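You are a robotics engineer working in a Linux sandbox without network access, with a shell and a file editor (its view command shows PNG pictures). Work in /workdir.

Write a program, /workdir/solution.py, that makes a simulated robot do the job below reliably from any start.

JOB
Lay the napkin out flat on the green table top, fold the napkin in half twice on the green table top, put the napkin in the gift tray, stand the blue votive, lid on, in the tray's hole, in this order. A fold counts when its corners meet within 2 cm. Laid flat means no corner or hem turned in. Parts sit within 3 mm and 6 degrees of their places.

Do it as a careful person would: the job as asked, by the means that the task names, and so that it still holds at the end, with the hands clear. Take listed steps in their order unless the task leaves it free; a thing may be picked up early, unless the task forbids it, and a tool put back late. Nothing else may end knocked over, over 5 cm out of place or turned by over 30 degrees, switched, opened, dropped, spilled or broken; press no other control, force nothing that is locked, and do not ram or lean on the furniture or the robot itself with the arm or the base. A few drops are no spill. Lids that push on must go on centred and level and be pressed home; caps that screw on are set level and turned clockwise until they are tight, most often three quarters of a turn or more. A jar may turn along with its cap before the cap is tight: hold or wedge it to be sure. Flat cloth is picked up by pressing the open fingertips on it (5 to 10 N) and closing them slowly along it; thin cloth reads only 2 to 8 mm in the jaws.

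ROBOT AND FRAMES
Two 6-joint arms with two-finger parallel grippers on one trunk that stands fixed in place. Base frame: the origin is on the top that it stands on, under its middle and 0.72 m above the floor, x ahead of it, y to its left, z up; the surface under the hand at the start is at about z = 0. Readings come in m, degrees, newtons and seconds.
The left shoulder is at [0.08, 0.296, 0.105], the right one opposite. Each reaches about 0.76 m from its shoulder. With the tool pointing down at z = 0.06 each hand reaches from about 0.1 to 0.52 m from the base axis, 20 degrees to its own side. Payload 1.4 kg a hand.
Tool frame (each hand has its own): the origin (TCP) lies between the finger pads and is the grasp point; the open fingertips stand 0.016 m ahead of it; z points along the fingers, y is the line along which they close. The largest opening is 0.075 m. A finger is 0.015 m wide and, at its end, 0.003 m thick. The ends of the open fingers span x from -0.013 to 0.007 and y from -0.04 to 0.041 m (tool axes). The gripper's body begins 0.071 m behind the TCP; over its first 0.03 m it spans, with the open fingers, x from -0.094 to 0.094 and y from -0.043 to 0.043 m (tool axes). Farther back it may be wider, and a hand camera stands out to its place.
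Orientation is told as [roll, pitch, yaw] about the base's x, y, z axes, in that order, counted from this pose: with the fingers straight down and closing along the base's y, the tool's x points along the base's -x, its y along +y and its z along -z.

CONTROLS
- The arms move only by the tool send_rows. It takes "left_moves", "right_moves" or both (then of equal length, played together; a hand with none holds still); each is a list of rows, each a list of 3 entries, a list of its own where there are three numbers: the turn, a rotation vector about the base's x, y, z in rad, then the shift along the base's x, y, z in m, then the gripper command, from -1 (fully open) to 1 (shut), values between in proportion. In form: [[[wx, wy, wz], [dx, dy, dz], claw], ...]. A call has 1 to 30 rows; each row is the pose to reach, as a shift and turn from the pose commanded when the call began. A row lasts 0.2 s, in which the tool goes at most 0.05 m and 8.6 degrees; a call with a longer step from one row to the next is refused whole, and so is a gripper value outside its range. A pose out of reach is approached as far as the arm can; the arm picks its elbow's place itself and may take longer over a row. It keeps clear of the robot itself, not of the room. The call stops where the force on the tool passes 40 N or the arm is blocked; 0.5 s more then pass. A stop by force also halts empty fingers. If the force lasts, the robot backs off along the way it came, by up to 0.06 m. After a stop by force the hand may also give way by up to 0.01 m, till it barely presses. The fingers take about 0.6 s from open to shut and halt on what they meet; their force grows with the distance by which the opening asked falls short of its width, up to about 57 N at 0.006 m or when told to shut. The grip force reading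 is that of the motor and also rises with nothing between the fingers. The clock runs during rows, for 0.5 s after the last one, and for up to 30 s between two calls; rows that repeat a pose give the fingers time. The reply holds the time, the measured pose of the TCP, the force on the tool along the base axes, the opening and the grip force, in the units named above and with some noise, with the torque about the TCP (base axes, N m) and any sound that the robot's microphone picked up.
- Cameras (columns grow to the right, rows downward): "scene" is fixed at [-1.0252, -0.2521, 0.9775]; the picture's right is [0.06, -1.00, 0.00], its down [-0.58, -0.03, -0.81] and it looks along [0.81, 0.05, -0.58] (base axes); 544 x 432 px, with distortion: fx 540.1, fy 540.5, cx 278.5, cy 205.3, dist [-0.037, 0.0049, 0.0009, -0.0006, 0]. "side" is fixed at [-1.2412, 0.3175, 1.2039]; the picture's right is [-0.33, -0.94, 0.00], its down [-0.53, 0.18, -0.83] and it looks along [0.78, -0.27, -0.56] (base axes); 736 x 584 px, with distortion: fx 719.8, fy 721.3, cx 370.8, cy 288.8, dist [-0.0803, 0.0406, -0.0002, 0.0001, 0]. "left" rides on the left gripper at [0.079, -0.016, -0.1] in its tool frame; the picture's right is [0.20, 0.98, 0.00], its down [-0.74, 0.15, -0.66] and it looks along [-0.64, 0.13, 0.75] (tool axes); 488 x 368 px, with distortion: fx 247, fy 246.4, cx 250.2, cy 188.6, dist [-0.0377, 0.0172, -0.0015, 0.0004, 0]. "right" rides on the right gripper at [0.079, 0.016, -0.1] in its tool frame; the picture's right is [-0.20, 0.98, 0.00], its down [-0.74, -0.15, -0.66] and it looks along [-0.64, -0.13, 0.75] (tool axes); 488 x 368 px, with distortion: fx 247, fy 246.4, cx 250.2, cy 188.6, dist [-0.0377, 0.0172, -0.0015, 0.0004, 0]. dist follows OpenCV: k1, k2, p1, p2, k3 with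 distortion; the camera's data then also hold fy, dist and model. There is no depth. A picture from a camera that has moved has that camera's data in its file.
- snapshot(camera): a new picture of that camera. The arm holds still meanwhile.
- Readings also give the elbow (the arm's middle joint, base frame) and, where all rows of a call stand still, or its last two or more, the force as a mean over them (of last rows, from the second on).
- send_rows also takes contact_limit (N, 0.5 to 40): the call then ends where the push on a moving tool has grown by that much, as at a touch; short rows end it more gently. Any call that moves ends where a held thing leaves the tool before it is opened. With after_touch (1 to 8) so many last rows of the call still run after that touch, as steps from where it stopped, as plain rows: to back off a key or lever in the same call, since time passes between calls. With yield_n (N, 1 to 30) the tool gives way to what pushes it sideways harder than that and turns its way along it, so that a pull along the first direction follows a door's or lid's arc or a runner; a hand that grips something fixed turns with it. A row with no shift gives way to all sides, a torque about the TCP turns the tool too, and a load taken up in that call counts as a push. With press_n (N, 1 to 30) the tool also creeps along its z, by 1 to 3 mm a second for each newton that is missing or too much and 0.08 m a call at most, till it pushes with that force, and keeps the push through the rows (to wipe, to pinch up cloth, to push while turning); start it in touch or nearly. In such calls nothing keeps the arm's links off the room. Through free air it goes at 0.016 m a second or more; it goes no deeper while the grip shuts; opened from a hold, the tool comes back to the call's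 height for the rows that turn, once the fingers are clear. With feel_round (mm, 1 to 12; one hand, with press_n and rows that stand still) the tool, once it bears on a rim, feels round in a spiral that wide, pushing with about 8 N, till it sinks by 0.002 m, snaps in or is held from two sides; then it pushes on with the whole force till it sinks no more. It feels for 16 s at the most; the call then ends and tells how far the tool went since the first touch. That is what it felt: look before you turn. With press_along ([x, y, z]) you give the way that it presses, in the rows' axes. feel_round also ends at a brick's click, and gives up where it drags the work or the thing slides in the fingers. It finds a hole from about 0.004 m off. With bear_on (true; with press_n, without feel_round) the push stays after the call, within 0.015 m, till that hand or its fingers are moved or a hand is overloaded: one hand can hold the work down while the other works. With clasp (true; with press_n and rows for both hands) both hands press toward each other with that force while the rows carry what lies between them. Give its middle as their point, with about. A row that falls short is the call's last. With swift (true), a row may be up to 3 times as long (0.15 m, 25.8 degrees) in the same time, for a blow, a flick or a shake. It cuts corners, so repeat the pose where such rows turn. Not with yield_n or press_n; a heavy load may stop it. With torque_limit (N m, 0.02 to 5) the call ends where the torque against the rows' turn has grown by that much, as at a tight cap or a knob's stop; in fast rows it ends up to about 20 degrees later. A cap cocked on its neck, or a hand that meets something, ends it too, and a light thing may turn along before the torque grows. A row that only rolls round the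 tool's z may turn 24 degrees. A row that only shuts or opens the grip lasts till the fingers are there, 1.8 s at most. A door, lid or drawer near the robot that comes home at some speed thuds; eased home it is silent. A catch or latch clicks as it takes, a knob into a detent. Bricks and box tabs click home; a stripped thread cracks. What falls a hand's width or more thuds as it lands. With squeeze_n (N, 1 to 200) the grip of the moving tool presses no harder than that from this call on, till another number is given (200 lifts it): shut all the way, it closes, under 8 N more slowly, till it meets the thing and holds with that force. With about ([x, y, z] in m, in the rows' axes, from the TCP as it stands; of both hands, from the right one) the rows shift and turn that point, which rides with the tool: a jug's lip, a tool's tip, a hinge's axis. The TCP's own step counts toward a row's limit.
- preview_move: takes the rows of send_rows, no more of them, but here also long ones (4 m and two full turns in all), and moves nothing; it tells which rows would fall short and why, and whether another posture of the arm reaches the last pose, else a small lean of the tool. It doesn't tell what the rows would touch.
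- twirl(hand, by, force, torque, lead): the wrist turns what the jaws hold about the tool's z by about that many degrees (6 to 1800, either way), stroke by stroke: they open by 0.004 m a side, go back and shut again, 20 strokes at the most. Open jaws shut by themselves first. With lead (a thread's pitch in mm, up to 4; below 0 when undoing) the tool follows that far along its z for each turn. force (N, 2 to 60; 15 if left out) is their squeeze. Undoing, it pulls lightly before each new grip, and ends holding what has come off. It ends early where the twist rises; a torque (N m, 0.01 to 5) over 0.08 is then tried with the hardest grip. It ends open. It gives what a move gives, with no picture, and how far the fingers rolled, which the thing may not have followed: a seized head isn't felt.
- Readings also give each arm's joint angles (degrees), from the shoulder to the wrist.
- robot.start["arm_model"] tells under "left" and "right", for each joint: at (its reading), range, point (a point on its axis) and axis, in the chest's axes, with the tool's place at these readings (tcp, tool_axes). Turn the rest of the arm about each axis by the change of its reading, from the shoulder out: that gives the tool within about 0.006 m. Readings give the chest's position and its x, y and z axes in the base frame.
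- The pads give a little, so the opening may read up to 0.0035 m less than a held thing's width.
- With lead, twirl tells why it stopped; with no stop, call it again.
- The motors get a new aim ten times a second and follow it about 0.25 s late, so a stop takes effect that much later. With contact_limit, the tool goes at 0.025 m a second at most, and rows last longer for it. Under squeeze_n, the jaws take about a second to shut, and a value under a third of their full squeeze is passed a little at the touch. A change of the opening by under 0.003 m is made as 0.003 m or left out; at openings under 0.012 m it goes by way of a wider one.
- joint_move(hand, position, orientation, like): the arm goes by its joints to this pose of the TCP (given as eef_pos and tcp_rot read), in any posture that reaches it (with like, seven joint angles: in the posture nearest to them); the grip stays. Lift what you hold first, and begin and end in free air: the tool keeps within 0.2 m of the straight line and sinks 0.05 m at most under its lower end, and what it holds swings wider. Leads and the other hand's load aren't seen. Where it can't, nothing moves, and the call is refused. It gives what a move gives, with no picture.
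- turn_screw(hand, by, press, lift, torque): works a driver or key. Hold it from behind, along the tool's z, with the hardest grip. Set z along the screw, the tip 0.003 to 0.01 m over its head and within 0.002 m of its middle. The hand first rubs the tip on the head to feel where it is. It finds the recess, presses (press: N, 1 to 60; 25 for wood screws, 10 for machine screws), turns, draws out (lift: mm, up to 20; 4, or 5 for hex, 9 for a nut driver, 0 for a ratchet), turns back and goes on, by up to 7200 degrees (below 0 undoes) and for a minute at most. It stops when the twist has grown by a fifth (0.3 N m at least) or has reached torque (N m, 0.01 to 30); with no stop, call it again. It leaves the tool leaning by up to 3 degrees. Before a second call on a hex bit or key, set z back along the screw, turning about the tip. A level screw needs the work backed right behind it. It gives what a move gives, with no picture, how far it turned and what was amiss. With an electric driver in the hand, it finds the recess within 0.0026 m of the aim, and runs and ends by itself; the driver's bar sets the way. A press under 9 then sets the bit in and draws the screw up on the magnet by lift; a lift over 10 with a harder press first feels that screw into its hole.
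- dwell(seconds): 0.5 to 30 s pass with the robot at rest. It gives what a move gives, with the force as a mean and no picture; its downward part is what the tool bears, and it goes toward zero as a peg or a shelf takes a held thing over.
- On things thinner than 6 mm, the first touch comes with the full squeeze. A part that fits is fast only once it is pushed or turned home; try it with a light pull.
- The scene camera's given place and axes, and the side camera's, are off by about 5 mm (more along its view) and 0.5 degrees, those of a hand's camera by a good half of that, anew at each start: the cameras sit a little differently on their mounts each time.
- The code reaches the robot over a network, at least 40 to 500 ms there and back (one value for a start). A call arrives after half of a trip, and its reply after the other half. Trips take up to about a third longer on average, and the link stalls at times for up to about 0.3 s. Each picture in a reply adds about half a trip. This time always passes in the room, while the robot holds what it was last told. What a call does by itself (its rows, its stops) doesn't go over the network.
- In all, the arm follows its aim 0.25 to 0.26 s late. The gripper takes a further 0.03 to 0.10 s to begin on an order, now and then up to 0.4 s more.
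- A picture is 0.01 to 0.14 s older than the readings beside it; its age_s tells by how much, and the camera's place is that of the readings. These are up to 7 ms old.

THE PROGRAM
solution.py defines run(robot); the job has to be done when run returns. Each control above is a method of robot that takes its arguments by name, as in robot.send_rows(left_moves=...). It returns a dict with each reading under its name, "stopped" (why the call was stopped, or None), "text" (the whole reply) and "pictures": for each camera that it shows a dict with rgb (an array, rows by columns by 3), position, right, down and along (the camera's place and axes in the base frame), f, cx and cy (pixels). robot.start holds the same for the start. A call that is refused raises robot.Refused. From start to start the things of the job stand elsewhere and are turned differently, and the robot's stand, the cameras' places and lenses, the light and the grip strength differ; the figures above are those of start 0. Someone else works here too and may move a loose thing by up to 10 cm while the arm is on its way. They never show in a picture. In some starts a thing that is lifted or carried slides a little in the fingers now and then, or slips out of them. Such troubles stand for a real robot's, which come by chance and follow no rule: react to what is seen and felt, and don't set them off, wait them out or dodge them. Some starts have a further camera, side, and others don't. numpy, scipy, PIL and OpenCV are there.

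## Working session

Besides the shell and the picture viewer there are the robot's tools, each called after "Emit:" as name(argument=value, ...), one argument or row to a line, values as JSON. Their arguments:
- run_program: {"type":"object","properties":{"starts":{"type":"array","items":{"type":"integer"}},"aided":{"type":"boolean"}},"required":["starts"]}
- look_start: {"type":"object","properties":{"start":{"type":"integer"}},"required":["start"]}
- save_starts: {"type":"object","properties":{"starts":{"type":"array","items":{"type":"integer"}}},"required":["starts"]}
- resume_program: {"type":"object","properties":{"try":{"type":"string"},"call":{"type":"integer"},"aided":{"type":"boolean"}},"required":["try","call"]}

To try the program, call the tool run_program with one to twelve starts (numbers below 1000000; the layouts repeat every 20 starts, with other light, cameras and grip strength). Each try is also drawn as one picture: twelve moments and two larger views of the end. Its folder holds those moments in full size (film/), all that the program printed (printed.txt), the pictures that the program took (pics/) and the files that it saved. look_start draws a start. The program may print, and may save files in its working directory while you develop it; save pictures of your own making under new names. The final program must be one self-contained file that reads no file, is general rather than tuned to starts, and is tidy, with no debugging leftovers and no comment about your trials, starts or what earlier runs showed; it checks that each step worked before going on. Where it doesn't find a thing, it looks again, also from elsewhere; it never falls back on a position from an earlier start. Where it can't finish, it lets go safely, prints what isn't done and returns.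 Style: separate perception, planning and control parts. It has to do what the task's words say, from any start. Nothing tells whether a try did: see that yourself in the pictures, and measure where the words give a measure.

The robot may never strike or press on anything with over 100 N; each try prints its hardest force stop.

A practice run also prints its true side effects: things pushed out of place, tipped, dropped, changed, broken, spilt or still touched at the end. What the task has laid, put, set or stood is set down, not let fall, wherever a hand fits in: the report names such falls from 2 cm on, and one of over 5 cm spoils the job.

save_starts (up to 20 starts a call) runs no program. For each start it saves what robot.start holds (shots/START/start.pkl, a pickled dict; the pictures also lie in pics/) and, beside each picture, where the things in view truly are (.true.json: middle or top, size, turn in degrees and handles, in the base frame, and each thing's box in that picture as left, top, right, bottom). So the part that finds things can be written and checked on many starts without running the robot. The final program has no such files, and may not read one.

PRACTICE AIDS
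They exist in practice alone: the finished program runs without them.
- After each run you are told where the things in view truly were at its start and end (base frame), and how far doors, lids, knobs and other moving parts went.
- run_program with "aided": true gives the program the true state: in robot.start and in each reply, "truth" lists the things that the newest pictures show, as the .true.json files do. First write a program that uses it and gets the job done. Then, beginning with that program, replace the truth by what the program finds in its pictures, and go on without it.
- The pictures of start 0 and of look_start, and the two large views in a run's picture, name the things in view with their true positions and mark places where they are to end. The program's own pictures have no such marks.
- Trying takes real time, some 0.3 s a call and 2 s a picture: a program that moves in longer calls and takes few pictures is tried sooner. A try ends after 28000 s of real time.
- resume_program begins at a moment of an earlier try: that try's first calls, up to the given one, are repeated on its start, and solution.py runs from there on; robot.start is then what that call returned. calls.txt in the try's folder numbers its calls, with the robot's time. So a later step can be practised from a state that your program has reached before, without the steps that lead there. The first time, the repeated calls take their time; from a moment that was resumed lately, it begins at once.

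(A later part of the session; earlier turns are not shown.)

View /workdir/view/a.png

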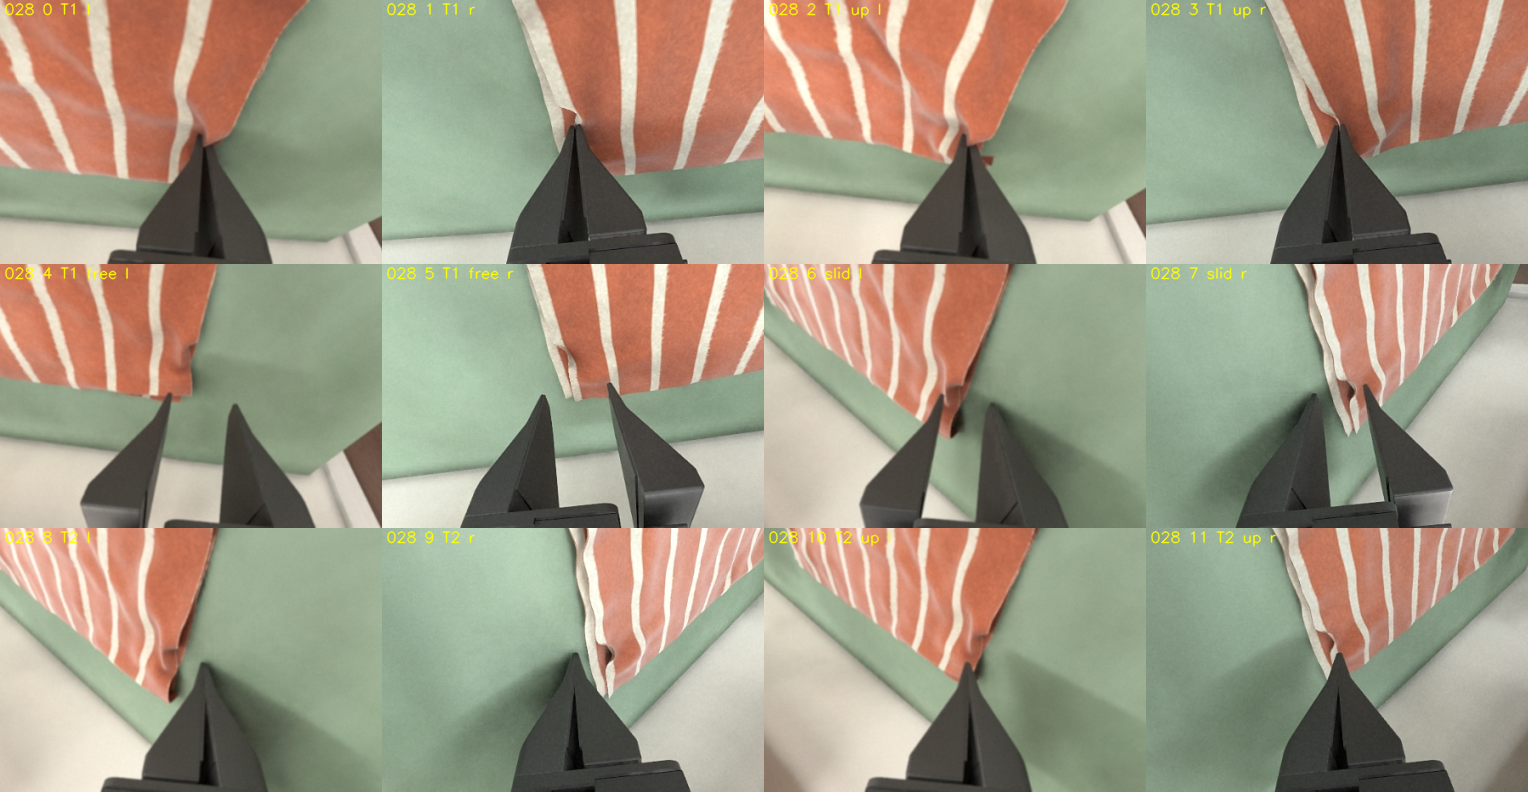

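```bash
cd /workdir; cat src/a_head.py src/b_kin.py src/c_motion.py
```

```text
import itertools

import cv2
import numpy as np
from scipy import ndimage
from scipy.optimize import least_squares
from scipy.spatial.distance import cdist
from scipy.spatial.transform import Rotation

HANDS = ("left", "right")
OTHER = {"left": "right", "right": "left"}
SIGN = {"left": 1, "right": -1}
JOINTS = [0, 1, 3, 4, 5, 6]        # the readings list one more joint, which is fixed
TOOL_DOWN = np.diag([-1.0, 1.0, -1.0])
UP = np.array([0.0, 0.0, 1.0])
TIP = np.array([-0.002, 0.0, 0.016])   # middle of the fingertips, tool frame
FINGER_WIDTH = 0.015
FULL_OPENING = 0.075


class Unfinished(Exception):
    """A step of the job could not be done."""


def turn(vector):
    return Rotation.from_rotvec(vector).as_matrix()


def turn_vector(matrix):
    return Rotation.from_matrix(matrix).as_rotvec()


def unit(v):
    v = np.asarray(v, float)
    return v / (np.linalg.norm(v) + 1e-12)


def heading(angle):
    return np.array([np.cos(angle), np.sin(angle)])


def bearing(v):
    return float(np.arctan2(v[1], v[0]))


def wrap(angle, period=2 * np.pi):
    return (angle + period / 2) % period - period / 2


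def at_height(xy, z):
    return np.array([xy[0], xy[1], z], float)


def tool_axes(yaw, lean=(0.0, 0.0)):
    """Fingers down, turned by yaw, then leant so that they point toward `lean` (its length in rad)."""
    return turn([lean[1], -lean[0], 0.0]) @ turn(UP * yaw) @ TOOL_DOWN


def yaw_of(axes):
    """The yaw of the tool once its lean is taken out."""
    tilt = unit(np.cross(-UP, axes[:, 2])) * np.arccos(np.clip(-axes[2, 2], -1, 1))
    return bearing(-(turn(-tilt) @ axes)[:, 0])


def claw_for(opening):
    return float(np.clip(1.0 - 2.0 * opening / FULL_OPENING, -1.0, 1.0))


def tip_over(xy, z, axes):
    """Where the middle of the fingertips is when their lowest part is above `xy` at height z."""
    return at_height(xy, z) + axes[:, 0] * np.clip(axes[2, 0] / 0.2, -1, 1) * FINGER_WIDTH / 2
class Chain:
    """Kinematics of one arm, and the balls that stand for its links. Joint angles may be stacks."""

    # centre (tool frame) and radius: fingers, their rails, the gripper's body and the camera
    HAND_BALLS = np.array([
        [0.002, 0.024, -0.022, 0.022], [0.002, -0.024, -0.022, 0.022],
        [-0.020, 0.050, -0.055, 0.025], [-0.020, -0.050, -0.055, 0.025],
        [-0.075, 0.045, -0.068, 0.020], [-0.075, -0.045, -0.068, 0.020],
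        [-0.044, 0.000, -0.095, 0.048], [0.083, 0.0, -0.106, 0.028], [0.035, 0.0, -0.112, 0.018]])

    def __init__(self, model, chest):
        self.rest = np.radians(np.array(model["at"])[JOINTS])
        limits = np.radians(np.array(model["range"])[JOINTS])
        self.low, self.high = limits[:, 0], limits[:, 1]
        self.points = np.array(model["point"])[JOINTS] + chest
        axes = np.array(model["axis"])[JOINTS]
        self.axes = axes / np.linalg.norm(axes, axis=1, keepdims=True)
        self.skew = np.array([np.cross(np.eye(3), a) for a in self.axes])
        self.skew2 = self.skew @ self.skew
        self.tcp = np.array(model["tcp"]) + chest
        u, _, vt = np.linalg.svd(np.array(model["tool_axes"]).T)
        self.tool = u @ vt
        self.foot = self.points[0][:2]
        self.sense = np.sign(self.axes[0, 2])        # the two arms count their turns in opposite ways
        shoulder, elbow, wrist, motor, roll = self.points[1:]
        outward = unit(self.axes[4] * (self.axes[4] @ (motor - roll)))
        balls = [(shoulder + (elbow - shoulder) * s, 0.04, 1) for s in (0.2, 0.45, 0.7)]
        balls += [(elbow, 0.055, 1)] + [(elbow + (wrist - elbow) * s, 0.045, 2) for s in (0.35, 0.7)]
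        balls += [(wrist, 0.042, 2), (motor + 0.02 * outward, 0.046, 3), (roll, 0.04, 4)]
        balls += [(self.tcp + self.tool @ b[:3], b[3], 5) for b in self.HAND_BALLS]
        self.ball_centre, self.ball_radius, self.ball_link = (np.array(column) for column in zip(*balls))
        self.ball_finger = np.isin(np.arange(len(balls)), len(balls) - len(self.HAND_BALLS) + np.arange(2))

    def frames(self, q):
        """The turn and shift of each link from where it is at the model's readings."""
        change = (q - self.rest)[..., None, None]
        spins = np.eye(3) + np.sin(change) * self.skew + (1 - np.cos(change)) * self.skew2
        slides = self.points[:, :, None] - spins @ self.points[:, :, None]
        turns, shifts = spins.copy(), slides.copy()
        for i in range(1, 6):
            shifts[..., i, :, :] = shifts[..., i - 1, :, :] + turns[..., i - 1, :, :] @ slides[..., i, :, :]
            turns[..., i, :, :] = turns[..., i - 1, :, :] @ spins[..., i, :, :]
        return turns, shifts[..., 0]

    def pose(self, q):
        turns, shifts = self.frames(q)
        return turns[..., 5, :, :] @ self.tcp + shifts[..., 5, :], turns[..., 5, :, :] @ self.tool

    def state(self, q, base=0.0):
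        """TCP, tool axes, a point and the direction of each joint's axis, and the balls' centres."""
        turns, shifts = self.frames(q)
        shifts = shifts + base
        points = (turns @ self.points[:, :, None])[..., 0] + shifts
        axes = (turns @ self.axes[:, :, None])[..., 0]
        balls = (turns[..., self.ball_link, :, :] @ self.ball_centre[:, :, None])[..., 0] + shifts[..., self.ball_link, :]
        hand = turns[..., 5, :, :]
        return hand @ self.tcp + shifts[..., 5, :], hand @ self.tool, points, axes, balls


class Room:
    """What the links must keep off: the table, the wall with its sill, the mast and the arms' feet."""

    SILL_DEPTH, WALL_GAP = 0.058, 0.012
    MAST_FOOT_RADIUS = 0.05

    def __init__(self, table_back, feet):
        self.table_back = table_back
        posts = [([0.0, 0.0, 0.03], [-0.17, 0.0, 0.56], 0.03), (np.zeros(3), UP * 0.04, self.MAST_FOOT_RADIUS)]
        posts += [(at_height(f, 0.0), at_height(f, 0.11), 0.06) for f in feet]
        self.roots, self.tops, self.radii = (np.array(column, float) for column in zip(*posts))
        self.margins = np.r_[0.003, 0.008, [0.022] * len(posts)]

    def gaps(self, centres):
        """Room left between each centre and each obstacle, and the direction that leads away from it."""
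        span, offset = self.tops - self.roots, centres[..., None, :] - self.roots
        offset = offset - span * np.clip(np.sum(offset * span, -1) / np.sum(span * span, -1), 0, 1)[..., None]
        length = np.linalg.norm(offset, axis=-1)
        rise = np.clip((centres[..., 2] - 0.075) / 0.07, 0, 1)        # under the sill there is room up to the wall
        depth = self.WALL_GAP + (self.SILL_DEPTH - self.WALL_GAP) * rise * rise * (3 - 2 * rise)
        slope = (self.SILL_DEPTH - self.WALL_GAP) * 6 * rise * (1 - rise) / 0.07
        planes = np.stack([centres[..., 2], self.table_back - depth - centres[..., 0]], -1)
        normals = np.stack([np.broadcast_to(UP, centres.shape), [-1.0, 0.0, 0.0] - slope[..., None] * UP], -2)
        return (np.concatenate([planes, length - self.radii], -1) - self.margins,
                np.concatenate([normals, offset / length[..., None]], -2))


class Arm:
    """One arm in true joint angles: the motors' readings plus the calibrated offsets."""

    LIMIT_MARGIN = np.radians(2.0)
    OWN_MARGIN, NEIGHBOUR_MARGIN = 0.022, 0.008

    def __init__(self, model, chest):
        self.chain = Chain(model, chest)
        self.offset, self.base = np.zeros(6), np.zeros(3)
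        self.room = None

    def limits(self):
        """The joints' ranges, less the postures that are stretched out or folded back."""
        low = np.maximum(self.chain.low + self.LIMIT_MARGIN, np.radians([-180, -42, 32, -180, 15, -180]))
        high = np.minimum(self.chain.high - self.LIMIT_MARGIN, np.radians([180, 180, 165, 180, 165, 180]))
        return low + self.offset, high + self.offset

    def read_pose(self, q):
        return self.chain.pose(q - self.offset)

    def tip(self, q):
        position, axes = self.chain.pose(q)
        return position + self.base + axes @ TIP, axes

    def balls(self, q):
        return self.chain.state(q, self.base)[4]

    def facing(self, xy):
        """The yaw at which the hand faces away from its own foot."""
        return bearing(np.asarray(xy[:2]) - self.chain.foot)

    def easy_axes(self, point, yaw):
        """Tool axes at that yaw, leant away from the foot as far as the wrist needs at that place."""
        outward, outreach = heading(self.facing(point)), np.linalg.norm(point[:2] - self.chain.foot)
        lean = outward * np.clip(2.6 * (point[2] - 0.14) + 2.4 * max(outreach - 0.36, 0.0), 0.0, 1.3)
        lean[0] = max(lean[0], min(5.0 * (point[0] - self.room.table_back + 0.21), 1.0))
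        return tool_axes(yaw, lean)

    def guess(self, point):
        return np.r_[self.chain.sense * self.facing(point), np.radians([15.0, 95.0, 70.0, 90.0, 0.0])]

    def _gaps(self, balls, neighbour):
        """For the balls from the forearm on: room left to each obstacle, and the way out."""
        chain = self.chain
        moving, upper = chain.ball_link >= 2, chain.ball_link == 1
        centres, radii = balls[..., moving, :], chain.ball_radius[moving, None]
        gaps, away = self.room.gaps(centres)
        gaps[..., chain.ball_finger[moving], 0] = 1.0        # the fingers may touch the table
        own_reach = np.where(chain.ball_link[moving, None] == 5, chain.ball_radius[upper] + self.OWN_MARGIN, -1.0)
        obstacles = [(balls[..., None, upper, :], own_reach)]
        if neighbour is not None:
            obstacles.append((neighbour[..., None, :, :], chain.ball_radius + self.NEIGHBOUR_MARGIN))
        for others, reach in obstacles:
            apart = centres[..., None, :] - others
            length = np.linalg.norm(apart, axis=-1)
            gaps = np.concatenate([gaps, length - reach], -1)
            away = np.concatenate([away, apart / length[..., None]], -2)
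        return gaps - radii, away

    def clearance(self, q, neighbour):
        """The least room that each posture leaves; `neighbour` holds the other arm's balls."""
        _, _, points, _, balls = self.chain.state(q, self.base)
        facing = self.chain.sense * q[..., 0]
        outreach = (points[..., 5, :2] - self.chain.foot) * np.stack([np.cos(facing), np.sin(facing)], -1)
        return np.minimum(self._gaps(balls, neighbour)[0].min((-1, -2)), outreach.sum(-1) - 0.06)

    def room_beside(self, q, neighbour):
        """The room between this arm's links and the other arm's balls."""
        apart = np.linalg.norm(self.balls(q)[..., None, :] - neighbour[..., None, :, :], axis=-1)
        return (apart - self.chain.ball_radius[:, None] - self.chain.ball_radius).min((-1, -2))

    def reach(self, point, axes):
        """Joint angles for a stack of tool axes with the fingertips at `point` (one, or a stack), and which of them do it."""
        low, high = self.limits()
        q = np.tile(self.guess(np.reshape(point, (-1, 3)).mean(0)), (len(axes), 1))
        q[:, 5] = wrap(q[0, 0] - self.chain.sense * np.arctan2(-axes[:, 0, 1], axes[:, 1, 1]))
        for _ in range(14):
            q = np.clip(q, low, high)
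            position, tool, points, spins, _ = self.chain.state(q, self.base)
            tip = position + tool @ TIP
            error = np.c_[point - tip, 0.2 * turn_vector(axes @ np.swapaxes(tool, 1, 2))]
            slopes = np.concatenate([np.cross(spins, tip[:, None] - points), 0.2 * spins], -1)
            step = np.linalg.solve(slopes @ np.swapaxes(slopes, 1, 2) + 1e-5 * np.eye(6), slopes @ error[..., None])[..., 0]
            q = q + step * np.minimum(1.0, 0.5 / (np.abs(step).max(1, keepdims=True) + 1e-12))
        return np.clip(q, low, high), np.linalg.norm(error, axis=1) < 0.001

    def follow(self, point, wanted, q, neighbour, stiff=1.0):
        """Joint angles near q that put the fingertips at `point`, with the tool as near to `wanted` as
        limits and obstacles allow. Returns them with the miss in metres."""
        chain, (low, high) = self.chain, self.limits()
        moving, weight = np.nonzero(chain.ball_link >= 2)[0], 0.006 * stiff

        def linearise(q):
            position, axes, points, spins, balls = chain.state(q, self.base)
            tip = position + axes @ TIP
            gaps, away = self._gaps(balls, neighbour)
            near = np.nonzero(gaps < 0.03)
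            ball = moving[near[0]]
            pushes = np.sum(np.cross(spins, balls[ball, None] - points) * away[near][:, None], -1)
            pushes *= np.arange(6) <= chain.ball_link[ball, None]
            error = np.r_[point - tip, weight * turn_vector(wanted @ axes.T)]
            slopes = np.vstack([np.cross(spins, tip - points).T, weight * spins.T])
            gaps = np.r_[0.5 * gaps[near], 3 * (q - low), 3 * (high - q)]
            pushes = np.vstack([0.5 * pushes, 3 * np.eye(6), -3 * np.eye(6)])
            return error @ error + np.sum(np.minimum(gaps, 0) ** 2), error, slopes, gaps, pushes

        damping, state = 2e-6, linearise(q)
        for _ in range(40):
            cost, error, slopes, gaps, pushes = state
            active = gaps < 0
            for _ in range(6):
                J = np.vstack([slopes, pushes[active]])
                step = np.linalg.solve(J.T @ J + damping * np.eye(6), J.T @ np.r_[error, -gaps[active]])
                before, active = active, gaps + pushes @ step < 0
                if np.array_equal(before, active):
                    break
            size = np.abs(step).max()
            step *= min(1.0, 0.15 / (size + 1e-12))
            trial = linearise(q + step)
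            if trial[0] < cost:
                q, state, damping = q + step, trial, max(damping / 3, 2e-6)
            else:
                damping *= 8
            if size < 5e-4:
                break
        return q, float(np.linalg.norm(state[1][:3]) - 2 * min(state[3].min(), 0.0))

    def route(self, start, goal, neighbour, floor):
        """Postures through which straight moves of the joints lead to `goal`, clear of everything and
        with the fingers above `floor`; None if none are found."""
        def room(q):
            tip, axes = self.tip(q)
            return np.minimum(self.clearance(q, neighbour), tip[..., 2] - 0.04 * np.abs(axes[..., 2, 1]) - floor)

        def clear(a, b, samples):
            share = np.linspace(0, 1, samples + 2)[1:-1, None, None]
            allowed = np.minimum(room(a), 0) * (1 - share[..., 0]) + np.minimum(room(b), 0) * share[..., 0] - 0.003
            return np.all(room(a + (b - a) * share) > allowed, axis=0)

        def length(a, b):
            return np.linalg.norm((b - a) * [1.3, 1.0, 1.0, 0.8, 0.8, 0.6], axis=-1)

        if clear(start[None], goal[None], 30)[0]:
            return [goal]
        random = np.random.default_rng(0)
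        for spread in (0.25, 0.45, 0.8):
            vias = start + (goal - start) * random.uniform(0, 1, (400, 1)) + random.normal(0, spread, (400, 6))
            vias = np.clip(vias, *self.limits())
            vias = vias[room(vias) > 0.005]
            vias = vias[np.argsort(length(start, vias) + length(vias, goal))][:150]
            if not len(vias):
                continue
            first, last = vias[clear(start[None], vias, 12)], vias[clear(vias, goal[None], 12)]
            pairs = sorted(((a, b) for a in first[:15] for b in last[:15]),
                           key=lambda p: length(start, p[0]) + length(*p) + length(p[1], goal))
            for a, b in pairs[:60]:
                if clear(np.array([start, a, b]), np.array([a, b, goal]), 30).all():
                    return [a, b, goal]
        return None
class Move:
    """A goal for one hand: fingertip place, tool axes and opening; what is left out stays."""

    def __init__(self, point=None, axes=None, opening=None):
        self.point = None if point is None else np.asarray(point, float)
        self.axes, self.opening = axes, opening


class Motion:
    """Turns goals into rows, sends them and keeps track of what is commanded."""

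    ROW_SHIFT, ROW_TURN, CALL_ROWS = 0.046, np.radians(8.2), 30

    def __init__(self, robot, model):
        self.robot = robot
        self.reply = robot.start
        chest = np.array(robot.start["chest position"])
        self.arms = {h: Arm(model[h], chest) for h in HANDS}
        self.commanded = {h: self.read_joints(h) for h in HANDS}
        self.opening = {h: FULL_OPENING for h in HANDS}

    def reading(self, hand, name):
        return np.array(self.reply[f"{hand}_{name}"], float)

    def read_joints(self, hand):
        """The joint readings, refined by the TCP's reading, which has the finer steps."""
        chain = self.arms[hand].chain
        q = np.radians(self.reading(hand, "joint angles")[JOINTS])
        position, _, points, spins, _ = chain.state(q)
        J = np.cross(spins, position - points).T
        return q + J.T @ np.linalg.solve(J @ J.T + 0.005 * np.eye(3), self.reading(hand, "eef_pos") - position)

    def joints(self, hand):
        return self.read_joints(hand) + self.arms[hand].offset

    def aimed_joints(self, hand):
        return self.commanded[hand] + self.arms[hand].offset

    def tip(self, hand):
        return self.arms[hand].tip(self.joints(hand))

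    def aim(self, hand):
        return self.arms[hand].tip(self.aimed_joints(hand))

    def balls(self, hand):
        return self.arms[hand].balls(self.aimed_joints(hand))

    def plan(self, goals, speed=0.18, least_rows=1, start=None):
        """Rows (true joint angles, opening) for each hand along straight legs through its goals,
        and the worst miss on the way."""
        goals = {h: g if isinstance(g, list) else [g] for h, g in goals.items()}
        latest = {h: self.aimed_joints(h) for h in HANDS} | (start or {})
        paths = {h: [(latest[h], self.opening[h])] for h in goals}
        wanted = {h: self.arms[h].tip(latest[h]) for h in goals}
        worst = 0.0
        for leg in range(max(len(g) for g in goals.values())):
            legs, count = {}, least_rows
            for hand, moves in goals.items():
                move = moves[leg] if leg < len(moves) else Move()
                point, axes = wanted[hand]
                end = (point if move.point is None else move.point, axes if move.axes is None else move.axes)
                axes_at, angle = self._swing(self.arms[hand], point, axes, *end)
                opening = paths[hand][-1][1]
                legs[hand] = (point, end[0], axes_at, opening, opening if move.opening is None else move.opening)
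                count = max(count, np.linalg.norm(end[0] - point) / (0.2 * speed), 1.05 * angle / self.ROW_TURN)
                wanted[hand] = end
            count = int(np.ceil(count - 1e-6))
            for share in np.arange(1, count + 1) / count:
                row = {}
                for hand, (a, b, axes_at, open_a, open_b) in legs.items():
                    neighbour = self.arms[OTHER[hand]].balls(latest[OTHER[hand]])
                    latest[hand], miss = self.arms[hand].follow(a + (b - a) * share, axes_at(share), latest[hand], neighbour)
                    row[hand] = (latest[hand], open_a + (open_b - open_a) * share)
                    worst = max(worst, miss)
                self._append(paths, row)
        return {h: p[1:] for h, p in paths.items()}, worst

    @staticmethod
    def _swing(arm, start, start_axes, end, end_axes):
        """The tool's axes along a leg, turning the way that the wrist's roll allows, and the angle."""
        def split(point, axes):
            tilt = unit(np.cross(-UP, axes[:, 2])) * np.arccos(np.clip(-axes[2, 2], -1, 1))
            facing = arm.facing(point)
            return tilt, facing + wrap(yaw_of(axes) - facing)
        (tilt_a, yaw_a), (tilt_b, yaw_b) = split(start, start_axes), split(end, end_axes)

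        def axes_at(share):
            return turn(tilt_a + (tilt_b - tilt_a) * share) @ tool_axes(yaw_a + (yaw_b - yaw_a) * share)
        return axes_at, float(np.hypot(np.linalg.norm(tilt_b - tilt_a), yaw_b - yaw_a))

    def _append(self, paths, row):
        """Adds a row, in as many parts as the limits on one step ask for."""
        for parts in range(1, 200):
            shares = np.linspace(0, 1, parts + 1)
            steps = {h: np.array([paths[h][-1][0] + (q - paths[h][-1][0]) * s for s in shares]) for h, (q, _) in row.items()}
            poses = [self.arms[h].read_pose(steps[h]) for h in row]
            if all(np.linalg.norm(np.diff(p, axis=0), axis=1).max() <= self.ROW_SHIFT
                   and np.linalg.norm(turn_vector(r[1:] @ np.swapaxes(r[:-1], 1, 2)), axis=1).max() <= self.ROW_TURN
                   for p, r in poses):
                break
        for hand, (_, opening) in row.items():
            before = paths[hand][-1][1]
            paths[hand] += list(zip(steps[hand][1:], before + (opening - before) * shares[1:]))

    def play(self, paths, rest=0, **options):
        """Sends the rows; returns why they were stopped, or None."""
        paths = {h: p + [p[-1]] * rest for h, p in paths.items()}
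        for first in range(0, len(next(iter(paths.values()))), self.CALL_ROWS):
            rows, part = {}, {h: p[first:first + self.CALL_ROWS] for h, p in paths.items()}
            for hand, path in part.items():
                arm = self.arms[hand]
                p0, r0 = arm.chain.pose(self.commanded[hand])
                poses = [(*arm.read_pose(q), opening) for q, opening in path]
                rows[f"{hand}_moves"] = [[turn_vector(r @ r0.T).tolist(), (p - p0).tolist(), claw_for(opening)]
                                         for p, r, opening in poses]
            self.reply = self.robot.send_rows(**rows, **options)
            stopped = self.reply["stopped"]
            for hand, path in part.items():
                self.commanded[hand] = path[-1][0] - self.arms[hand].offset
                self.opening[hand] = path[-1][1]
                if "press_n" not in options and not stopped and self._astray(hand):
                    stopped = "fell short"
            if stopped or "press_n" in options:
                self.commanded.update({h: self.read_joints(h) for h in part})
            if stopped:
                return stopped
        return None

    def _astray(self, hand):
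        (point, axes), (aim, aim_axes) = self.tip(hand), self.aim(hand)
        return np.linalg.norm(point - aim) > 0.018 or np.linalg.norm(turn_vector(axes @ aim_axes.T)) > 0.1

    def go(self, goals, speed=0.18, least_rows=1, **options):
        """Moves the fingertips along straight legs."""
        paths, miss = self.plan(goals, speed, least_rows)
        return "out of reach" if miss > 0.015 else self.play(paths, **options)

    def travel(self, postures, opening=None, floor=0.085):
        """Moves hands through free air to postures, rising first if they are low; both at once where that is safe."""
        low = {h: Move(at_height(self.aim(h)[0], floor + 0.01)) for h in postures if self.aim(h)[0][2] < floor}
        rises = self.plan(low, speed=0.22)[0] if low else {}
        latest = {h: rises[h][-1][0] if h in rises else self.aimed_joints(h) for h in HANDS}
        for order in (list(postures), list(postures)[::-1]):
            paths = self._in_turn(order, dict(latest), postures, opening, floor)
            if paths:
                break
        else:
            return "no way"
        if len(paths) == 2:
            (first, lead), (second, follow) = paths.items()
            for delay in range(0, len(lead) + 2, 2):
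                paths = self._padded({first: lead, second: follow[:1] * delay + follow})
                q, others = (np.array([row[0] for row in paths[h]]) for h in (first, second))
                if self.arms[first].room_beside(q, self.arms[second].balls(others))[1:-1].min(initial=1.0) > 0.012:
                    break
        count = len(next(iter(rises.values()), []))
        return self.play({h: rises.get(h, path[:1] * count) + path[1:] for h, path in paths.items()}, rest=1)

    def _in_turn(self, order, latest, postures, opening, floor):
        """The rows by which the hands reach their postures one after the other; None if there is no way."""
        paths = {h: [(latest[h], self.opening[h])] for h in order}
        for hand in order:
            neighbour = self.arms[OTHER[hand]].balls(latest[OTHER[hand]])
            route = self.arms[hand].route(latest[hand], postures[hand], neighbour, floor)
            if route is None:
                return None
            for via in route:
                self._append(paths, {hand: (via, self.opening[hand] if opening is None else opening)})
            latest[hand] = postures[hand]
        return paths

    @staticmethod
    def _padded(paths):
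        count = max(len(path) for path in paths.values())
        return {h: path + path[-1:] * (count - len(path)) for h, path in paths.items()}
```

```bash
cd /workdir && cat src/d_camera.py src/e_viewplan.py src/h_eyes.py src/i_cloth.py; cat lib/last.py lib/tv.py /tmp/w/f.py lib/fake.py
```

```text
class View:
    """A picture with its camera's place, axes (rows: right, down, along) and lens."""

    def __init__(self, picture):
        self.rgb = picture["rgb"]
        self.place = np.array(picture["position"], float)
        u, _, vt = np.linalg.svd(np.array([picture["right"], picture["down"], picture["along"]], float))
        self.axes = u @ vt
        self.lens = np.array([[picture["f"], 0, picture["cx"]],
                              [0, picture.get("fy", picture["f"]), picture["cy"]], [0, 0, 1.0]])
        self.dist = np.array(picture.get("dist", np.zeros(5)), float)
        self.size = np.array(self.rgb.shape[1::-1])
        self.free = np.ones(self.rgb.shape[:2], bool)    # pixels that no part of the robot covers

    def pixels(self, local):
        """Pixels of points given in the camera's axes; far outside the picture for those out of view."""
        depth = np.maximum(local[..., 2], 1e-4)
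        x, y = local[..., 0] / depth, local[..., 1] / depth
        r2 = np.minimum(x * x + y * y, 2.5)
        k1, k2, p1, p2, k3 = self.dist
        grow = 1 + r2 * (k1 + r2 * (k2 + r2 * k3))
        xc, yc = np.clip(x, -2, 2), np.clip(y, -2, 2)
        u = x * grow + 2 * p1 * xc * yc + p2 * (r2 + 2 * xc * xc)
        v = y * grow + p1 * (r2 + 2 * yc * yc) + 2 * p2 * xc * yc
        return np.clip(np.stack([u, v], -1) * self.lens[[0, 1], [0, 1]] + self.lens[:2, 2], -4000, 4000)

    def project(self, points):
        return self.pixels((np.asarray(points, float) - self.place) @ self.axes.T)

    def rays(self, pixels):
        flat = cv2.undistortPoints(np.asarray(pixels, float).reshape(-1, 1, 2), self.lens, self.dist)[:, 0]
        return np.c_[flat, np.ones(len(flat))] @ self.axes

    def on_level(self, pixels, z=0.0):
        rays = self.rays(pixels)
        return self.place + rays * ((z - self.place[2]) / np.minimum(rays[:, 2], -1e-3))[:, None]

    def shows(self, pixels, border=2):
        inside = np.all((pixels >= border) & (pixels <= self.size - 1 - border), axis=-1)
        index = np.clip(np.rint(pixels).astype(int), 0, self.size - 1)
        return inside & self.free[index[..., 1], index[..., 0]]

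    def cover_balls(self, centres, radii):
        covered = np.zeros(self.free.shape, np.uint8)
        ring = np.array([heading(a) for a in np.linspace(0, 2 * np.pi, 12, endpoint=False)])
        for centre, radius in zip(centres, radii):
            local = self.axes @ (centre - self.place)
            if local[2] > 0.03:
                across = unit(np.cross(local, [0.0, 1.0, 0.0]))
                outline = local + 1.1 * radius * ring @ np.array([across, unit(np.cross(local, across))])
                cv2.fillConvexPoly(covered, cv2.convexHull(self.pixels(outline).astype(np.int32)), 1)
        self.free &= covered == 0


class HandCamera:
    """Where a hand's camera sits on the tool, and what the gripper hides from it."""

    def __init__(self, view, tool_position, tool_axes_read):
        self.model = view
        self.place = tool_axes_read.T @ (view.place - tool_position)
        self.axes = view.axes @ tool_axes_read
        self.error = np.zeros(6)       # shift and turn of the mount, from calibration

    def mount(self, error=None):
        error = self.error if error is None else error
        return self.place + error[:3], self.axes @ turn(error[3:]).T

    def tool_pixels(self, points, error=None):
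        place, axes = self.mount(error)
        return self.model.pixels((np.asarray(points, float) - place) @ axes.T)

    def free_pixels(self, opening, margin=7):
        covered = np.zeros(self.model.free.shape, np.uint8)
        parts = [np.array([[x, y, z] for x in (0.008, -0.09) for y in (-0.052, 0.052) for z in (-0.066, -0.09)])]
        for side in (-1, 1):
            finger = np.array([[0.005, 0.0, 0.018], [0.005, 0.002, 0.018], [-0.010, 0.0, 0.016],
                               [0.005, 0.028, -0.052], [0.005, 0.0, -0.066], [0.005, 0.028, -0.066],
                               [-0.05, 0.0, -0.06], [-0.05, 0.03, -0.06]])
            parts.append((finger + [0, opening / 2, 0]) * [1, side, 1])
        for part in parts:
            cv2.fillConvexPoly(covered, cv2.convexHull(self.tool_pixels(part).astype(np.int32)), 1)
        return cv2.dilate(covered, np.ones((2 * margin + 1, 2 * margin + 1), np.uint8)) == 0
def disc_points(centre, radius, z=0.0):
    ring = [np.asarray(centre[:2]) + r * heading(a) for r, n in ((radius, 12), (radius / 2, 6))
            for a in np.linspace(0, 2 * np.pi, n, endpoint=False)]
    return np.array([at_height(p, z) for p in ring + [centre]])


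def best_lookout(arm, camera, targets, q_now, neighbour, lowest=0.10, sharp=900.0):
    """Joint angles from which the hand's camera sees most of `targets`, large and from above.
    `neighbour` holds the other arm's balls, which may also block the sight;
    `sharp` is the resolution in pixels a metre beyond which nothing is gained."""
    chain, view = arm.chain, camera.model
    free = camera.free_pixels(FULL_OPENING, margin=9).astype(np.uint8)
    free[[0, -1]], free[:, [0, -1]] = 0, 0
    room = cv2.distanceTransform(free, cv2.DIST_L2, 3) - cv2.distanceTransform(1 - free, cv2.DIST_L2, 3)
    mount_place, mount_axes = camera.mount()

    def worth(q):
        position, axes = chain.pose(q)
        position = position + arm.base
        place = position + axes @ mount_place
        sight = targets - place[:, None]
        pixels = view.pixels(sight @ axes @ mount_axes.T)
        index = np.clip(np.rint(pixels).astype(int), 0, view.size - 1)
        inside = room[index[..., 1], index[..., 0]] - np.abs(pixels - index).sum(-1)
        distance = np.linalg.norm(sight, axis=2)
        steep = np.clip(-sight[..., 2] / distance, 0, 1)
        quality = np.minimum(view.lens[0, 0] * steep / distance / sharp, 1.0) ** 0.6 * steep
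        reach = np.einsum("nbk,ntk->nbt", neighbour - place[:, None], sight / distance[..., None])
        aside = np.sum((neighbour - place[:, None]) ** 2, -1)[..., None] - reach ** 2
        blocked = np.any((aside < chain.ball_radius[:, None] ** 2) & (reach > 0) & (reach < distance[:, None]), axis=1)
        value = np.mean(quality * ~blocked * np.clip(inside / 14, 0, 1) + 0.001 * np.minimum(inside, 0).clip(-200), 1)
        low = np.minimum((position + axes @ TIP)[:, 2] - 0.04 * np.abs(axes[:, 2, 1]), place[:, 2] - 0.03)
        tight = np.maximum.reduce([0.015 - arm.clearance(q, neighbour), lowest - low,
                                   0.1 * (axes[:, 2, 2] + 0.45), np.zeros(len(q))])
        return value - 20 * tight - 0.02 * np.abs(q - q_now).max(1)

    random = np.random.default_rng(0)
    low, high = arm.limits()
    low, high = low + 0.03, high - 0.03
    middle = arm.guess(targets.mean(0)) + np.radians([0, -10, -15, 0, 0, 0])
    pool = np.clip(middle + random.normal(size=(2500, 6)) * np.radians([30, 25, 25, 20, 25, 70]), low, high)
    for spread in (14, 9, 6, 4, 2.5, 1.5):
        best = pool[np.argsort(-worth(pool))[:16]]
        scatter = random.normal(size=(480, 6)) * np.radians(spread) * [0.7, 0.7, 0.7, 1, 1, 2]
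        pool = np.vstack([best, np.clip(np.repeat(best, 30, 0) + scatter, low, high)])
    return pool[np.argmax(worth(pool))]
class Eyes:
    """Takes pictures and hands them on with true camera poses, colours and the robot masked out."""

    def __init__(self, motion, start):
        self.motion = motion
        self.tints = {}
        self.scene = self._prepare("scene", start["pictures"]["scene"])
        extent = table_extent(self.scene, self.scene.colours)
        self.room = Room(extent[1] - 0.02, [arm.chain.foot for arm in motion.arms.values()])
        self.cameras = {}
        for hand, arm in motion.arms.items():
            arm.room = self.room
            self.cameras[hand] = HandCamera(View(start["pictures"][hand]), *arm.chain.pose(motion.read_joints(hand)))
        self.calibration = Calibration(motion.arms, self.cameras, extent)
        for hand in HANDS:
            self._prepare(hand, start["pictures"][hand])

    def _prepare(self, camera, picture):
        view, motion = View(picture), self.motion
        if camera in HANDS:
            opening = float(motion.reading(camera, "opening"))
            view.free = self.cameras[camera].free_pixels(opening)
        view.colours = Colours(view, self.tints.get(camera, self.tints.get("scene")))
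        self.tints[camera] = view.colours.tint
        if camera in HANDS:
            q = self.calibration.joints_of(camera, motion.read_joints(camera), view)
            self.calibration.add_picture(camera, q, opening, view, view.colours)
            if len(self.calibration.sightings) > 2:
                self.room.table_back = self.calibration.extent[1]
        for hand, arm in motion.arms.items():
            seen = arm.chain.ball_link < (3 if hand == camera else 6)
            view.cover_balls(arm.balls(motion.joints(hand))[seen], arm.chain.ball_radius[seen])
        return view

    def picture(self, camera):
        return self._prepare(camera, self.motion.robot.snapshot(camera=camera)["pictures"][camera])

    def look(self, targets, **wishes):
        """Takes each hand to where it sees its targets well, and returns their views."""
        motion = self.motion
        postures = {h: motion.aimed_joints(h) for h in HANDS}
        for hand, points in targets.items():
            neighbour = motion.arms[OTHER[hand]].balls(postures[OTHER[hand]])
            postures[hand] = best_lookout(motion.arms[hand], self.cameras[hand], points, motion.joints(hand), neighbour, **wishes)
        motion.travel({h: postures[h] for h in targets}, FULL_OPENING)
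        return [self.picture(h) for h in targets]

    def open_table(self, points, eye):
        """Which points lie on the table, and are not hidden from `eye` by the mast or the arms' feet."""
        x, y = points[..., 0], points[..., 1]
        x0, x1, y0, y1 = self.calibration.extent
        free = (x > x0 + 0.005) & (x < x1 - 0.005) & (y > y0 + 0.005) & (y < y1 - 0.005)
        for arm in self.motion.arms.values():
            free &= (np.abs(x - arm.chain.foot[0]) > 0.039) | (np.abs(y - arm.chain.foot[1]) > 0.104)
        for z in (0.0, 0.02, 0.04):
            shadow = eye[:2] * z / (z - eye[2])
            free &= np.hypot(x - shadow[0], y - shadow[1]) > (Room.MAST_FOOT_RADIUS + 0.003) * eye[2] / (eye[2] - z)
        return free
SIDE = 0.312                             # the napkin
STRIPE_PERIOD, STRIPE_WIDTH = 0.039, 0.0097


class TopView:
    """A picture laid onto a level plane, one cell a millimetre; x runs along the columns."""

    CELL = 0.001

    def __init__(self, view, centre, reach, z=0.001):
        self.view, self.z = view, z
        self.origin = np.asarray(centre[:2], float) - reach
        steps = np.arange(0, 2 * reach, self.CELL)
        self.points = np.dstack(np.meshgrid(steps + self.origin[0], steps + self.origin[1], [z]))
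        self.pixels = view.project(self.points).astype(np.float32)
        self.seen = view.shows(self.pixels)
        self.red, self.blue, self.light = (self.layer(x) for x in (view.colours.red, view.colours.blue, view.colours.light))

    def layer(self, image):
        return cv2.remap(image, self.pixels, None, cv2.INTER_LINEAR)

    def at(self, layer, xy):
        return sample_at(layer.astype(np.float32, copy=False), (np.asarray(xy) - self.origin) / self.CELL)

    def outline(self, mask):
        """The mask's outer contours, anticlockwise, with points a millimetre apart."""
        loops = []
        for contour in cv2.findContours(mask.astype(np.uint8), cv2.RETR_EXTERNAL, cv2.CHAIN_APPROX_NONE)[0]:
            if len(contour) > 40:
                points = ndimage.gaussian_filter1d(contour[::-1, 0] * self.CELL + self.origin, 1.2, axis=0, mode="wrap")
                arc = np.r_[0, np.cumsum(np.linalg.norm(np.diff(points, axis=0), axis=1))]
                even = np.arange(0, arc[-1], self.CELL)
                loops.append(np.c_[np.interp(even, arc, points[:, 0]), np.interp(even, arc, points[:, 1])])
        return loops


class Corner:
    """A pointed place of the cloth's outline. `sides` are the directions of its two edges, the
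    cloth lying to the left of the first; `score` tells how much it looks like a corner of the napkin."""

    def __init__(self, point, sides, score, hem, hemmed_side, eye):
        self.point, self.sides, self.score = point, sides, score
        self.hem, self.hemmed_side = hem, hemmed_side     # white hem or not; the side that the stripes run along
        self.eye = eye

    @property
    def inward(self):
        return unit(self.sides.sum(0))


class ClothView(TopView):
    """The napkin in one picture."""

    def __init__(self, view, centre, reach, open_table, z=0.001):
        super().__init__(view, centre, reach, z)
        self.seen &= open_table(self.points, view.place)
        self._mend_clipping()
        orange = (self.red > 0.5) & (self.blue > -0.45 * self.red) & self.seen
        orange = cv2.morphologyEx(orange.astype(np.uint8), cv2.MORPH_OPEN, np.ones((3, 3), np.uint8))
        near = cv2.distanceTransform(1 - orange, cv2.DIST_L2, 3) < 0.016 / self.CELL
        self.cloth = ndimage.binary_opening((self.red > 0.135) & near & self.seen, iterations=2)
        self.table = self.seen & (self.red < 0.135)
        self.area = self.cloth.sum() * self.CELL ** 2

    def _mend_clipping(self):
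        """Where the picture clips, white stripes lose their hue, and glare on the table looks like them."""
        level = self.layer(self.view.colours.brightest)
        disc = cv2.getStructuringElement(cv2.MORPH_ELLIPSE, (17, 17))
        glare = cv2.morphologyEx(((level > 226) & (self.red < 0.3)).astype(np.uint8), cv2.MORPH_OPEN, disc)
        glare = ndimage.binary_dilation(glare, iterations=6) & (self.red < 0.3)
        self.red = np.where(glare, 0.0, np.maximum(self.red, 0.25 * np.clip((level - 226) / 20, 0, 1))).astype(np.float32)

    def edge_line(self, points):
        """A point and the direction of the line through a piece of outline, and how far the piece strays from it."""
        along = unit(points[-1] - points[0])
        outward, steps = np.array([along[1], -along[0]]), np.arange(-0.005, 0.0041, 0.0005)
        points = points + half_way(self.at(self.red, points[:, None] + steps[:, None] * outward), steps)[:, None] * outward
        middle = points.mean(0)
        direction = np.linalg.svd(points - middle, full_matrices=False)[2][0]
        direction *= np.sign(direction @ along)
        return middle, direction, float(np.std((points - middle) @ [-direction[1], direction[0]]))

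    def corners(self):
        found = []
        for loop in self.outline(self.cloth):
            ahead, behind = np.roll(loop, -11, 0) - loop, np.roll(loop, 11, 0) - loop
            angle = (np.arctan2(behind[:, 1], behind[:, 0]) - np.arctan2(ahead[:, 1], ahead[:, 0])) % (2 * np.pi)
            for i in np.nonzero((angle == ndimage.minimum_filter1d(angle, 21, mode="wrap")) & (angle < np.radians(135)))[0]:
                around = np.roll(loop, 30 - i, 0)[:61]
                outside = loop[i] + 0.006 * np.array([heading(a) for a in np.linspace(0, 6.28, 12)])
                if len(around) == 61 and self.at(self.seen, outside).min() > 0.5:
                    found.append(self._judge(around))
        return sorted(found, key=lambda c: -c.score)

    def _judge(self, around):
        """The corner at the middle of 61 points of outline."""
        (a, first, stray_a), (b, second, stray_b) = self.edge_line(around[35:50]), self.edge_line(around[11:26])
        sides, apex = np.array([first, -second]), around[30]
        angle = (bearing(sides[1]) - bearing(sides[0])) % (2 * np.pi)
        point = apex
        if np.radians(50) < angle < np.radians(140):
            point = a + first * np.linalg.solve(np.c_[first, second], b - a)[0]
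        blunt = max((apex - point) @ unit(sides.sum(0)) - 0.003, 0.0)
        if blunt > 0.003:
            point = apex
        steps = np.arange(0.003, 0.046, 0.0015)
        u, v = np.meshgrid(steps, steps, indexing="ij")
        patch = point + u[..., None] * sides[0] + v[..., None] * sides[1]
        red = self.at(self.red, patch)
        whiteness = np.clip((np.percentile(red, 75) * 0.93 - red) / 0.36, 0, 1)
        weight = np.exp(-(u * u + v * v) / (2 * 0.02 ** 2)) * self.at(self.seen, patch)
        missing = np.average(red < 0.135, weights=weight + 1e-9)
        fits = []
        for hemmed_side, depth in enumerate((v, u)):
            for hem in (True, False):
                phase = wrap((depth if hem else -depth) - STRIPE_WIDTH / 2, STRIPE_PERIOD)
                phase = np.where(hem | (depth > STRIPE_WIDTH), phase, 1.0)
                white = np.clip((STRIPE_WIDTH / 2 - np.abs(phase)) / 0.004 + 0.5, 0, 1)
                fits.append((np.average(np.abs(white - whiteness), weights=weight + 1e-9), hem, hemmed_side))
        misfit, hem, hemmed_side = min(fits)
        faults = np.array([(angle - np.pi / 2) / np.radians(14), blunt / 0.002, max(stray_a, stray_b) / 0.0009,
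                           misfit / 0.2, missing / 0.2])
        corner = Corner(point, sides, float(1 / (1 + 0.25 * faults @ faults) ** 2), hem, hemmed_side, self.view.place)
        corner.faults = faults
        return corner


class ClothMap:
    """The napkin as several pictures show it together."""

    def __init__(self, centre, reach, open_table):
        self.centre, self.reach, self.open_table = centre, reach, open_table
        self.views = []

    def add(self, view):
        latest = ClothView(view, self.centre, self.reach, self.open_table)
        self.views.append(latest)
        self.table = np.any([v.table for v in self.views], axis=0)
        self.cloth = np.any([v.cloth for v in self.views], axis=0) & ~self.table
        if self.cloth.any():
            self.cloth &= largest_part(ndimage.binary_dilation(self.cloth, iterations=25))
        self.points = latest.points[self.cloth]
        self.area = self.cloth.sum() * latest.CELL ** 2

    def unseen_rim(self):
        """Points next to the cloth that no picture has shown yet."""
        grid = self.views[0]
        rim = ndimage.binary_dilation(self.cloth, iterations=10) & ~np.any([v.seen for v in self.views], axis=0)
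        points = grid.points[rim]
        return points[self.open_table(points, np.array([0.2, 0.0, 1.0]))]

    def corners(self):
        """All pictures' corners, best first, each only once."""
        kept = []
        for corner in sorted((c for v in self.views for c in v.corners()), key=lambda c: -c.score):
            if all(np.linalg.norm(corner.point - k.point) > 0.014 for k in kept):
                kept.append(corner)
        return kept

    def edge_from(self, corner, side):
        """The outline from a corner on, along one of its sides, for as long as it leads away from it."""
        loops = self.views[0].outline(self.cloth)
        if not loops:
            return np.zeros((0, 2))
        loop = min(loops, key=lambda points: np.linalg.norm(points - corner.point, axis=1).min())[::1 - 2 * side]
        points = np.roll(loop, -np.argmin(np.linalg.norm(loop - corner.point, axis=1)), 0)[:340]
        distance = np.linalg.norm(points - corner.point, axis=1)
        astray = np.nonzero((np.maximum.accumulate(distance) > distance + 0.006)
                            | (distance < 0.8 * np.arange(len(points)) * TopView.CELL - 0.012))[0]
        return points[:astray[0]] if len(astray) else points

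    def rectangle(self):
        """The smallest rectangle round the cloth: its corners, anticlockwise, and the share that the cloth fills."""
        box = cv2.boxPoints(cv2.minAreaRect(self.points[:, :2].astype(np.float32) * 1000)).astype(float) / 1000
        box = box[np.argsort([bearing(p - box.mean(0)) for p in box])]
        return box, self.area / np.prod(np.linalg.norm(box[1:3] - box[:2], axis=1) + TopView.CELL)
"""last.py [n] [cols] : log and pictures of the last n runs"""
import sys,glob,os;sys.path.insert(0,'/workdir/lib')
from cview import *
runs=sorted(os.listdir('/workdir/runs'))[-int(sys.argv[1]) if len(sys.argv)>1 else -1:];ims=[];lab=[]
for r in runs:
    print('==',r);print(''.join(l[:200].rstrip('\n')+'\n' for l in open(f'/workdir/runs/{r}/log.txt')),end='')
    for i,s in enumerate(load_shots(r)):
        if s['cam'] in HANDS and s['tag'] not in('close','start'):ims.append(cv2.resize(s['pic']['rgb'][:310,20:470],None,fx=.85,fy=.85,interpolation=cv2.INTER_AREA));lab.append(f"{r[:3]} {i} {s['tag']} {s['cam'][0]}")
sheet(ims,'/workdir/view/a.png',int(sys.argv[2]) if len(sys.argv)>2 else 4,lab)
"""tv.py run:index ... : rectified top views with the true corners"""
import sys;sys.path.insert(0,'/workdir/lib')
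from cview import *
import os
ims=[];lab=[];sc=float(os.environ.get('SC',1.3));box=eval(os.environ.get('BOX','[.03,.41,-.2,.2]'))
for a in sys.argv[1:]:
    r,ii=a.split(':');r=[x for x in sorted(os.listdir('/workdir/runs')) if x.startswith(r)][0];S=load_shots(r)
    for i in ii.split(','):
        s=S[int(i)];cv=ClothView(view_of(s),[(box[0]+box[1])/2,(box[2]+box[3])/2],max(box[1]-box[0],box[3]-box[2])/2+.01,FE.open_table)
        ims.append(draw_cloth(cv,cv.corners(),truth_of(s),sc=sc,box=box));lab.append(f'{r[:3]} {i}')
sheet(ims,'/workdir/view/a.png',int(os.environ.get('COLS',3)),lab)
import sys;sys.path.insert(0,'/workdir/lib');sys.path.insert(0,'/workdir')
import os;os.chdir('/tmp/w')
from x import *
import x,exp,dev
from fake import *
for f in('log.txt','shots.pkl'):
    if os.path.exists(f):os.remove(f)
import solution
S=load_shots(sys.argv[1])[int(sys.argv[2]) if len(sys.argv)>2 else -1]
F=Fake(int(sys.argv[1].split('start')[1])%20);F.start=dict(F.start,**S['state'],truth=S['truth']);F.r=slim(F.start)
F.m.reply=F.start;F.q={h:F.m.read_joints(h) for h in HANDS}
old=F.snapshot;F.snapshot=lambda camera:dict(old(camera),truth=S['truth'])
os_=solution.setup
def su(*a,**k):
    J=os_(*a,**k);verbose(J.motion);J.eyes.calibration.fit=lambda:None;J.eyes.calibration.KEPT=999;return J
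solution.setup=su
try:solution.run(F)
finally:print(open('log.txt').read())
"""kinematic stand-in for the robot: checks rows and returns saved pictures"""
from dev import *
class Fake:
    class Refused(Exception):pass
    def __init__(s,n=0):
        s.start=pickle.load(open(f'/workdir/shots/{n}/start.pkl','rb'));s.m=Motion(s,MODEL);s.r=slim(s.start);s.q={h:s.m.read_joints(h) for h in HANDS};s.worst=1
        s.cams={h:HandCamera(View(s.start['pictures'][h]),*s.m.arms[h].chain.pose(s.q[h])) for h in HANDS}
        for a in s.m.arms.values():a.room=Room(3,[])if 0 else Room(3,[np.array([5,5.])])
    def send_rows(s,left_moves=None,right_moves=None,**o):
        for h,rows in(('left',left_moves),('right',right_moves)):
            if not rows:continue
            a=s.m.arms[h];p0,r0=a.chain.pose(s.q[h]);pp,pr=p0,r0;assert len(rows)<=30
            for w,d,c in rows:
                p,r=p0+d,turn(w)@r0;k=3 if o.get('swift') else 1;assert np.linalg.norm(p-pp)<.05*k and np.linalg.norm(turn_vector(r@pr.T))<R(8.6)*k;pp,pr=p,r
                for _ in range(8):
                    pos,ax,pts,sp,_b=a.chain.state(s.q[h]);J=np.vstack([np.cross(sp,pos-pts).T,sp.T]);s.q[h]=s.q[h]+np.linalg.lstsq(J,np.r_[p-pos,turn_vector(r@ax.T)],rcond=1e-3)[0]
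                if 'contact_limit' in o and a.tip(s.q[h])[0][2]<.003:break
            s.r[h+'_eef_pos']=list(a.chain.pose(s.q[h])[0]);s.r[h+'_joint angles']=list(np.insert(np.degrees(s.q[h]),2,0));s.r[h+'_opening']=max((1-c)/2*.075,.0015)
        s.r['clock']=round(s.r['clock']+.2*len(left_moves or right_moves)+.7,1);s.r['stopped']='touch' if 'contact_limit' in o else None
        return dict(s.r)
    def snapshot(s,camera):
        p=dict(s.start['pictures'][camera])
        if camera in HANDS:
            pos,ax=s.m.arms[camera].chain.pose(s.q[camera]);c=s.cams[camera];p['position']=pos+ax@c.place;p['right'],p['down'],p['along']=c.axes@ax.T
            v=View(p);u=np.dstack(np.meshgrid(np.arange(488.),np.arange(368.)));P=v.on_level(u.reshape(-1,2)).reshape(368,488,3)
            img=np.zeros((368,488,3),np.uint8)+np.uint8([150,140,135]);img[(P[...,0]>-.052)&(P[...,0]<.446)&(P[...,1]>-1.005)&(P[...,1]<.366)]=[140,158,138]
            cen,ang=s.napkin;Q=(P[...,:2]-cen)@np.array([heading(ang),heading(ang+np.pi/2)]).T+.15;ins=np.all((Q>0)&(Q<.3),-1)
            img[ins]=[200,105,80];img[ins&(Q[...,0]%.0375<.0094)]=[225,205,190];p['rgb']=cv2.GaussianBlur(img,(0,0),.8)
        return dict(pictures={camera:p})
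    napkin=(np.array([.207,0]),.0)
def verbose(m):
    old=m.go
    def go(goals,speed=.18,least_rows=1,**o):
        P,miss=m.plan(goals,speed,least_rows)
        if miss>.004:
            print('MISS',round(miss,3))
            for i in range(0,len(next(iter(P.values()))) if miss>.012 else 0,3):
                print('  ',*[f"{h[0]} {m.arms[h].tip(P[h][i][0])[0]} {np.degrees(P[h][i][0]).round()} {m.arms[h].clearance(P[h][i][0],m.arms[OTHER[h]].balls(P[OTHER[h]][i][0]) if OTHER[h] in P else m.balls(OTHER[h])):.3f}" for h in P])
        return old(goals,speed,least_rows,**o)
    m.go=go
```

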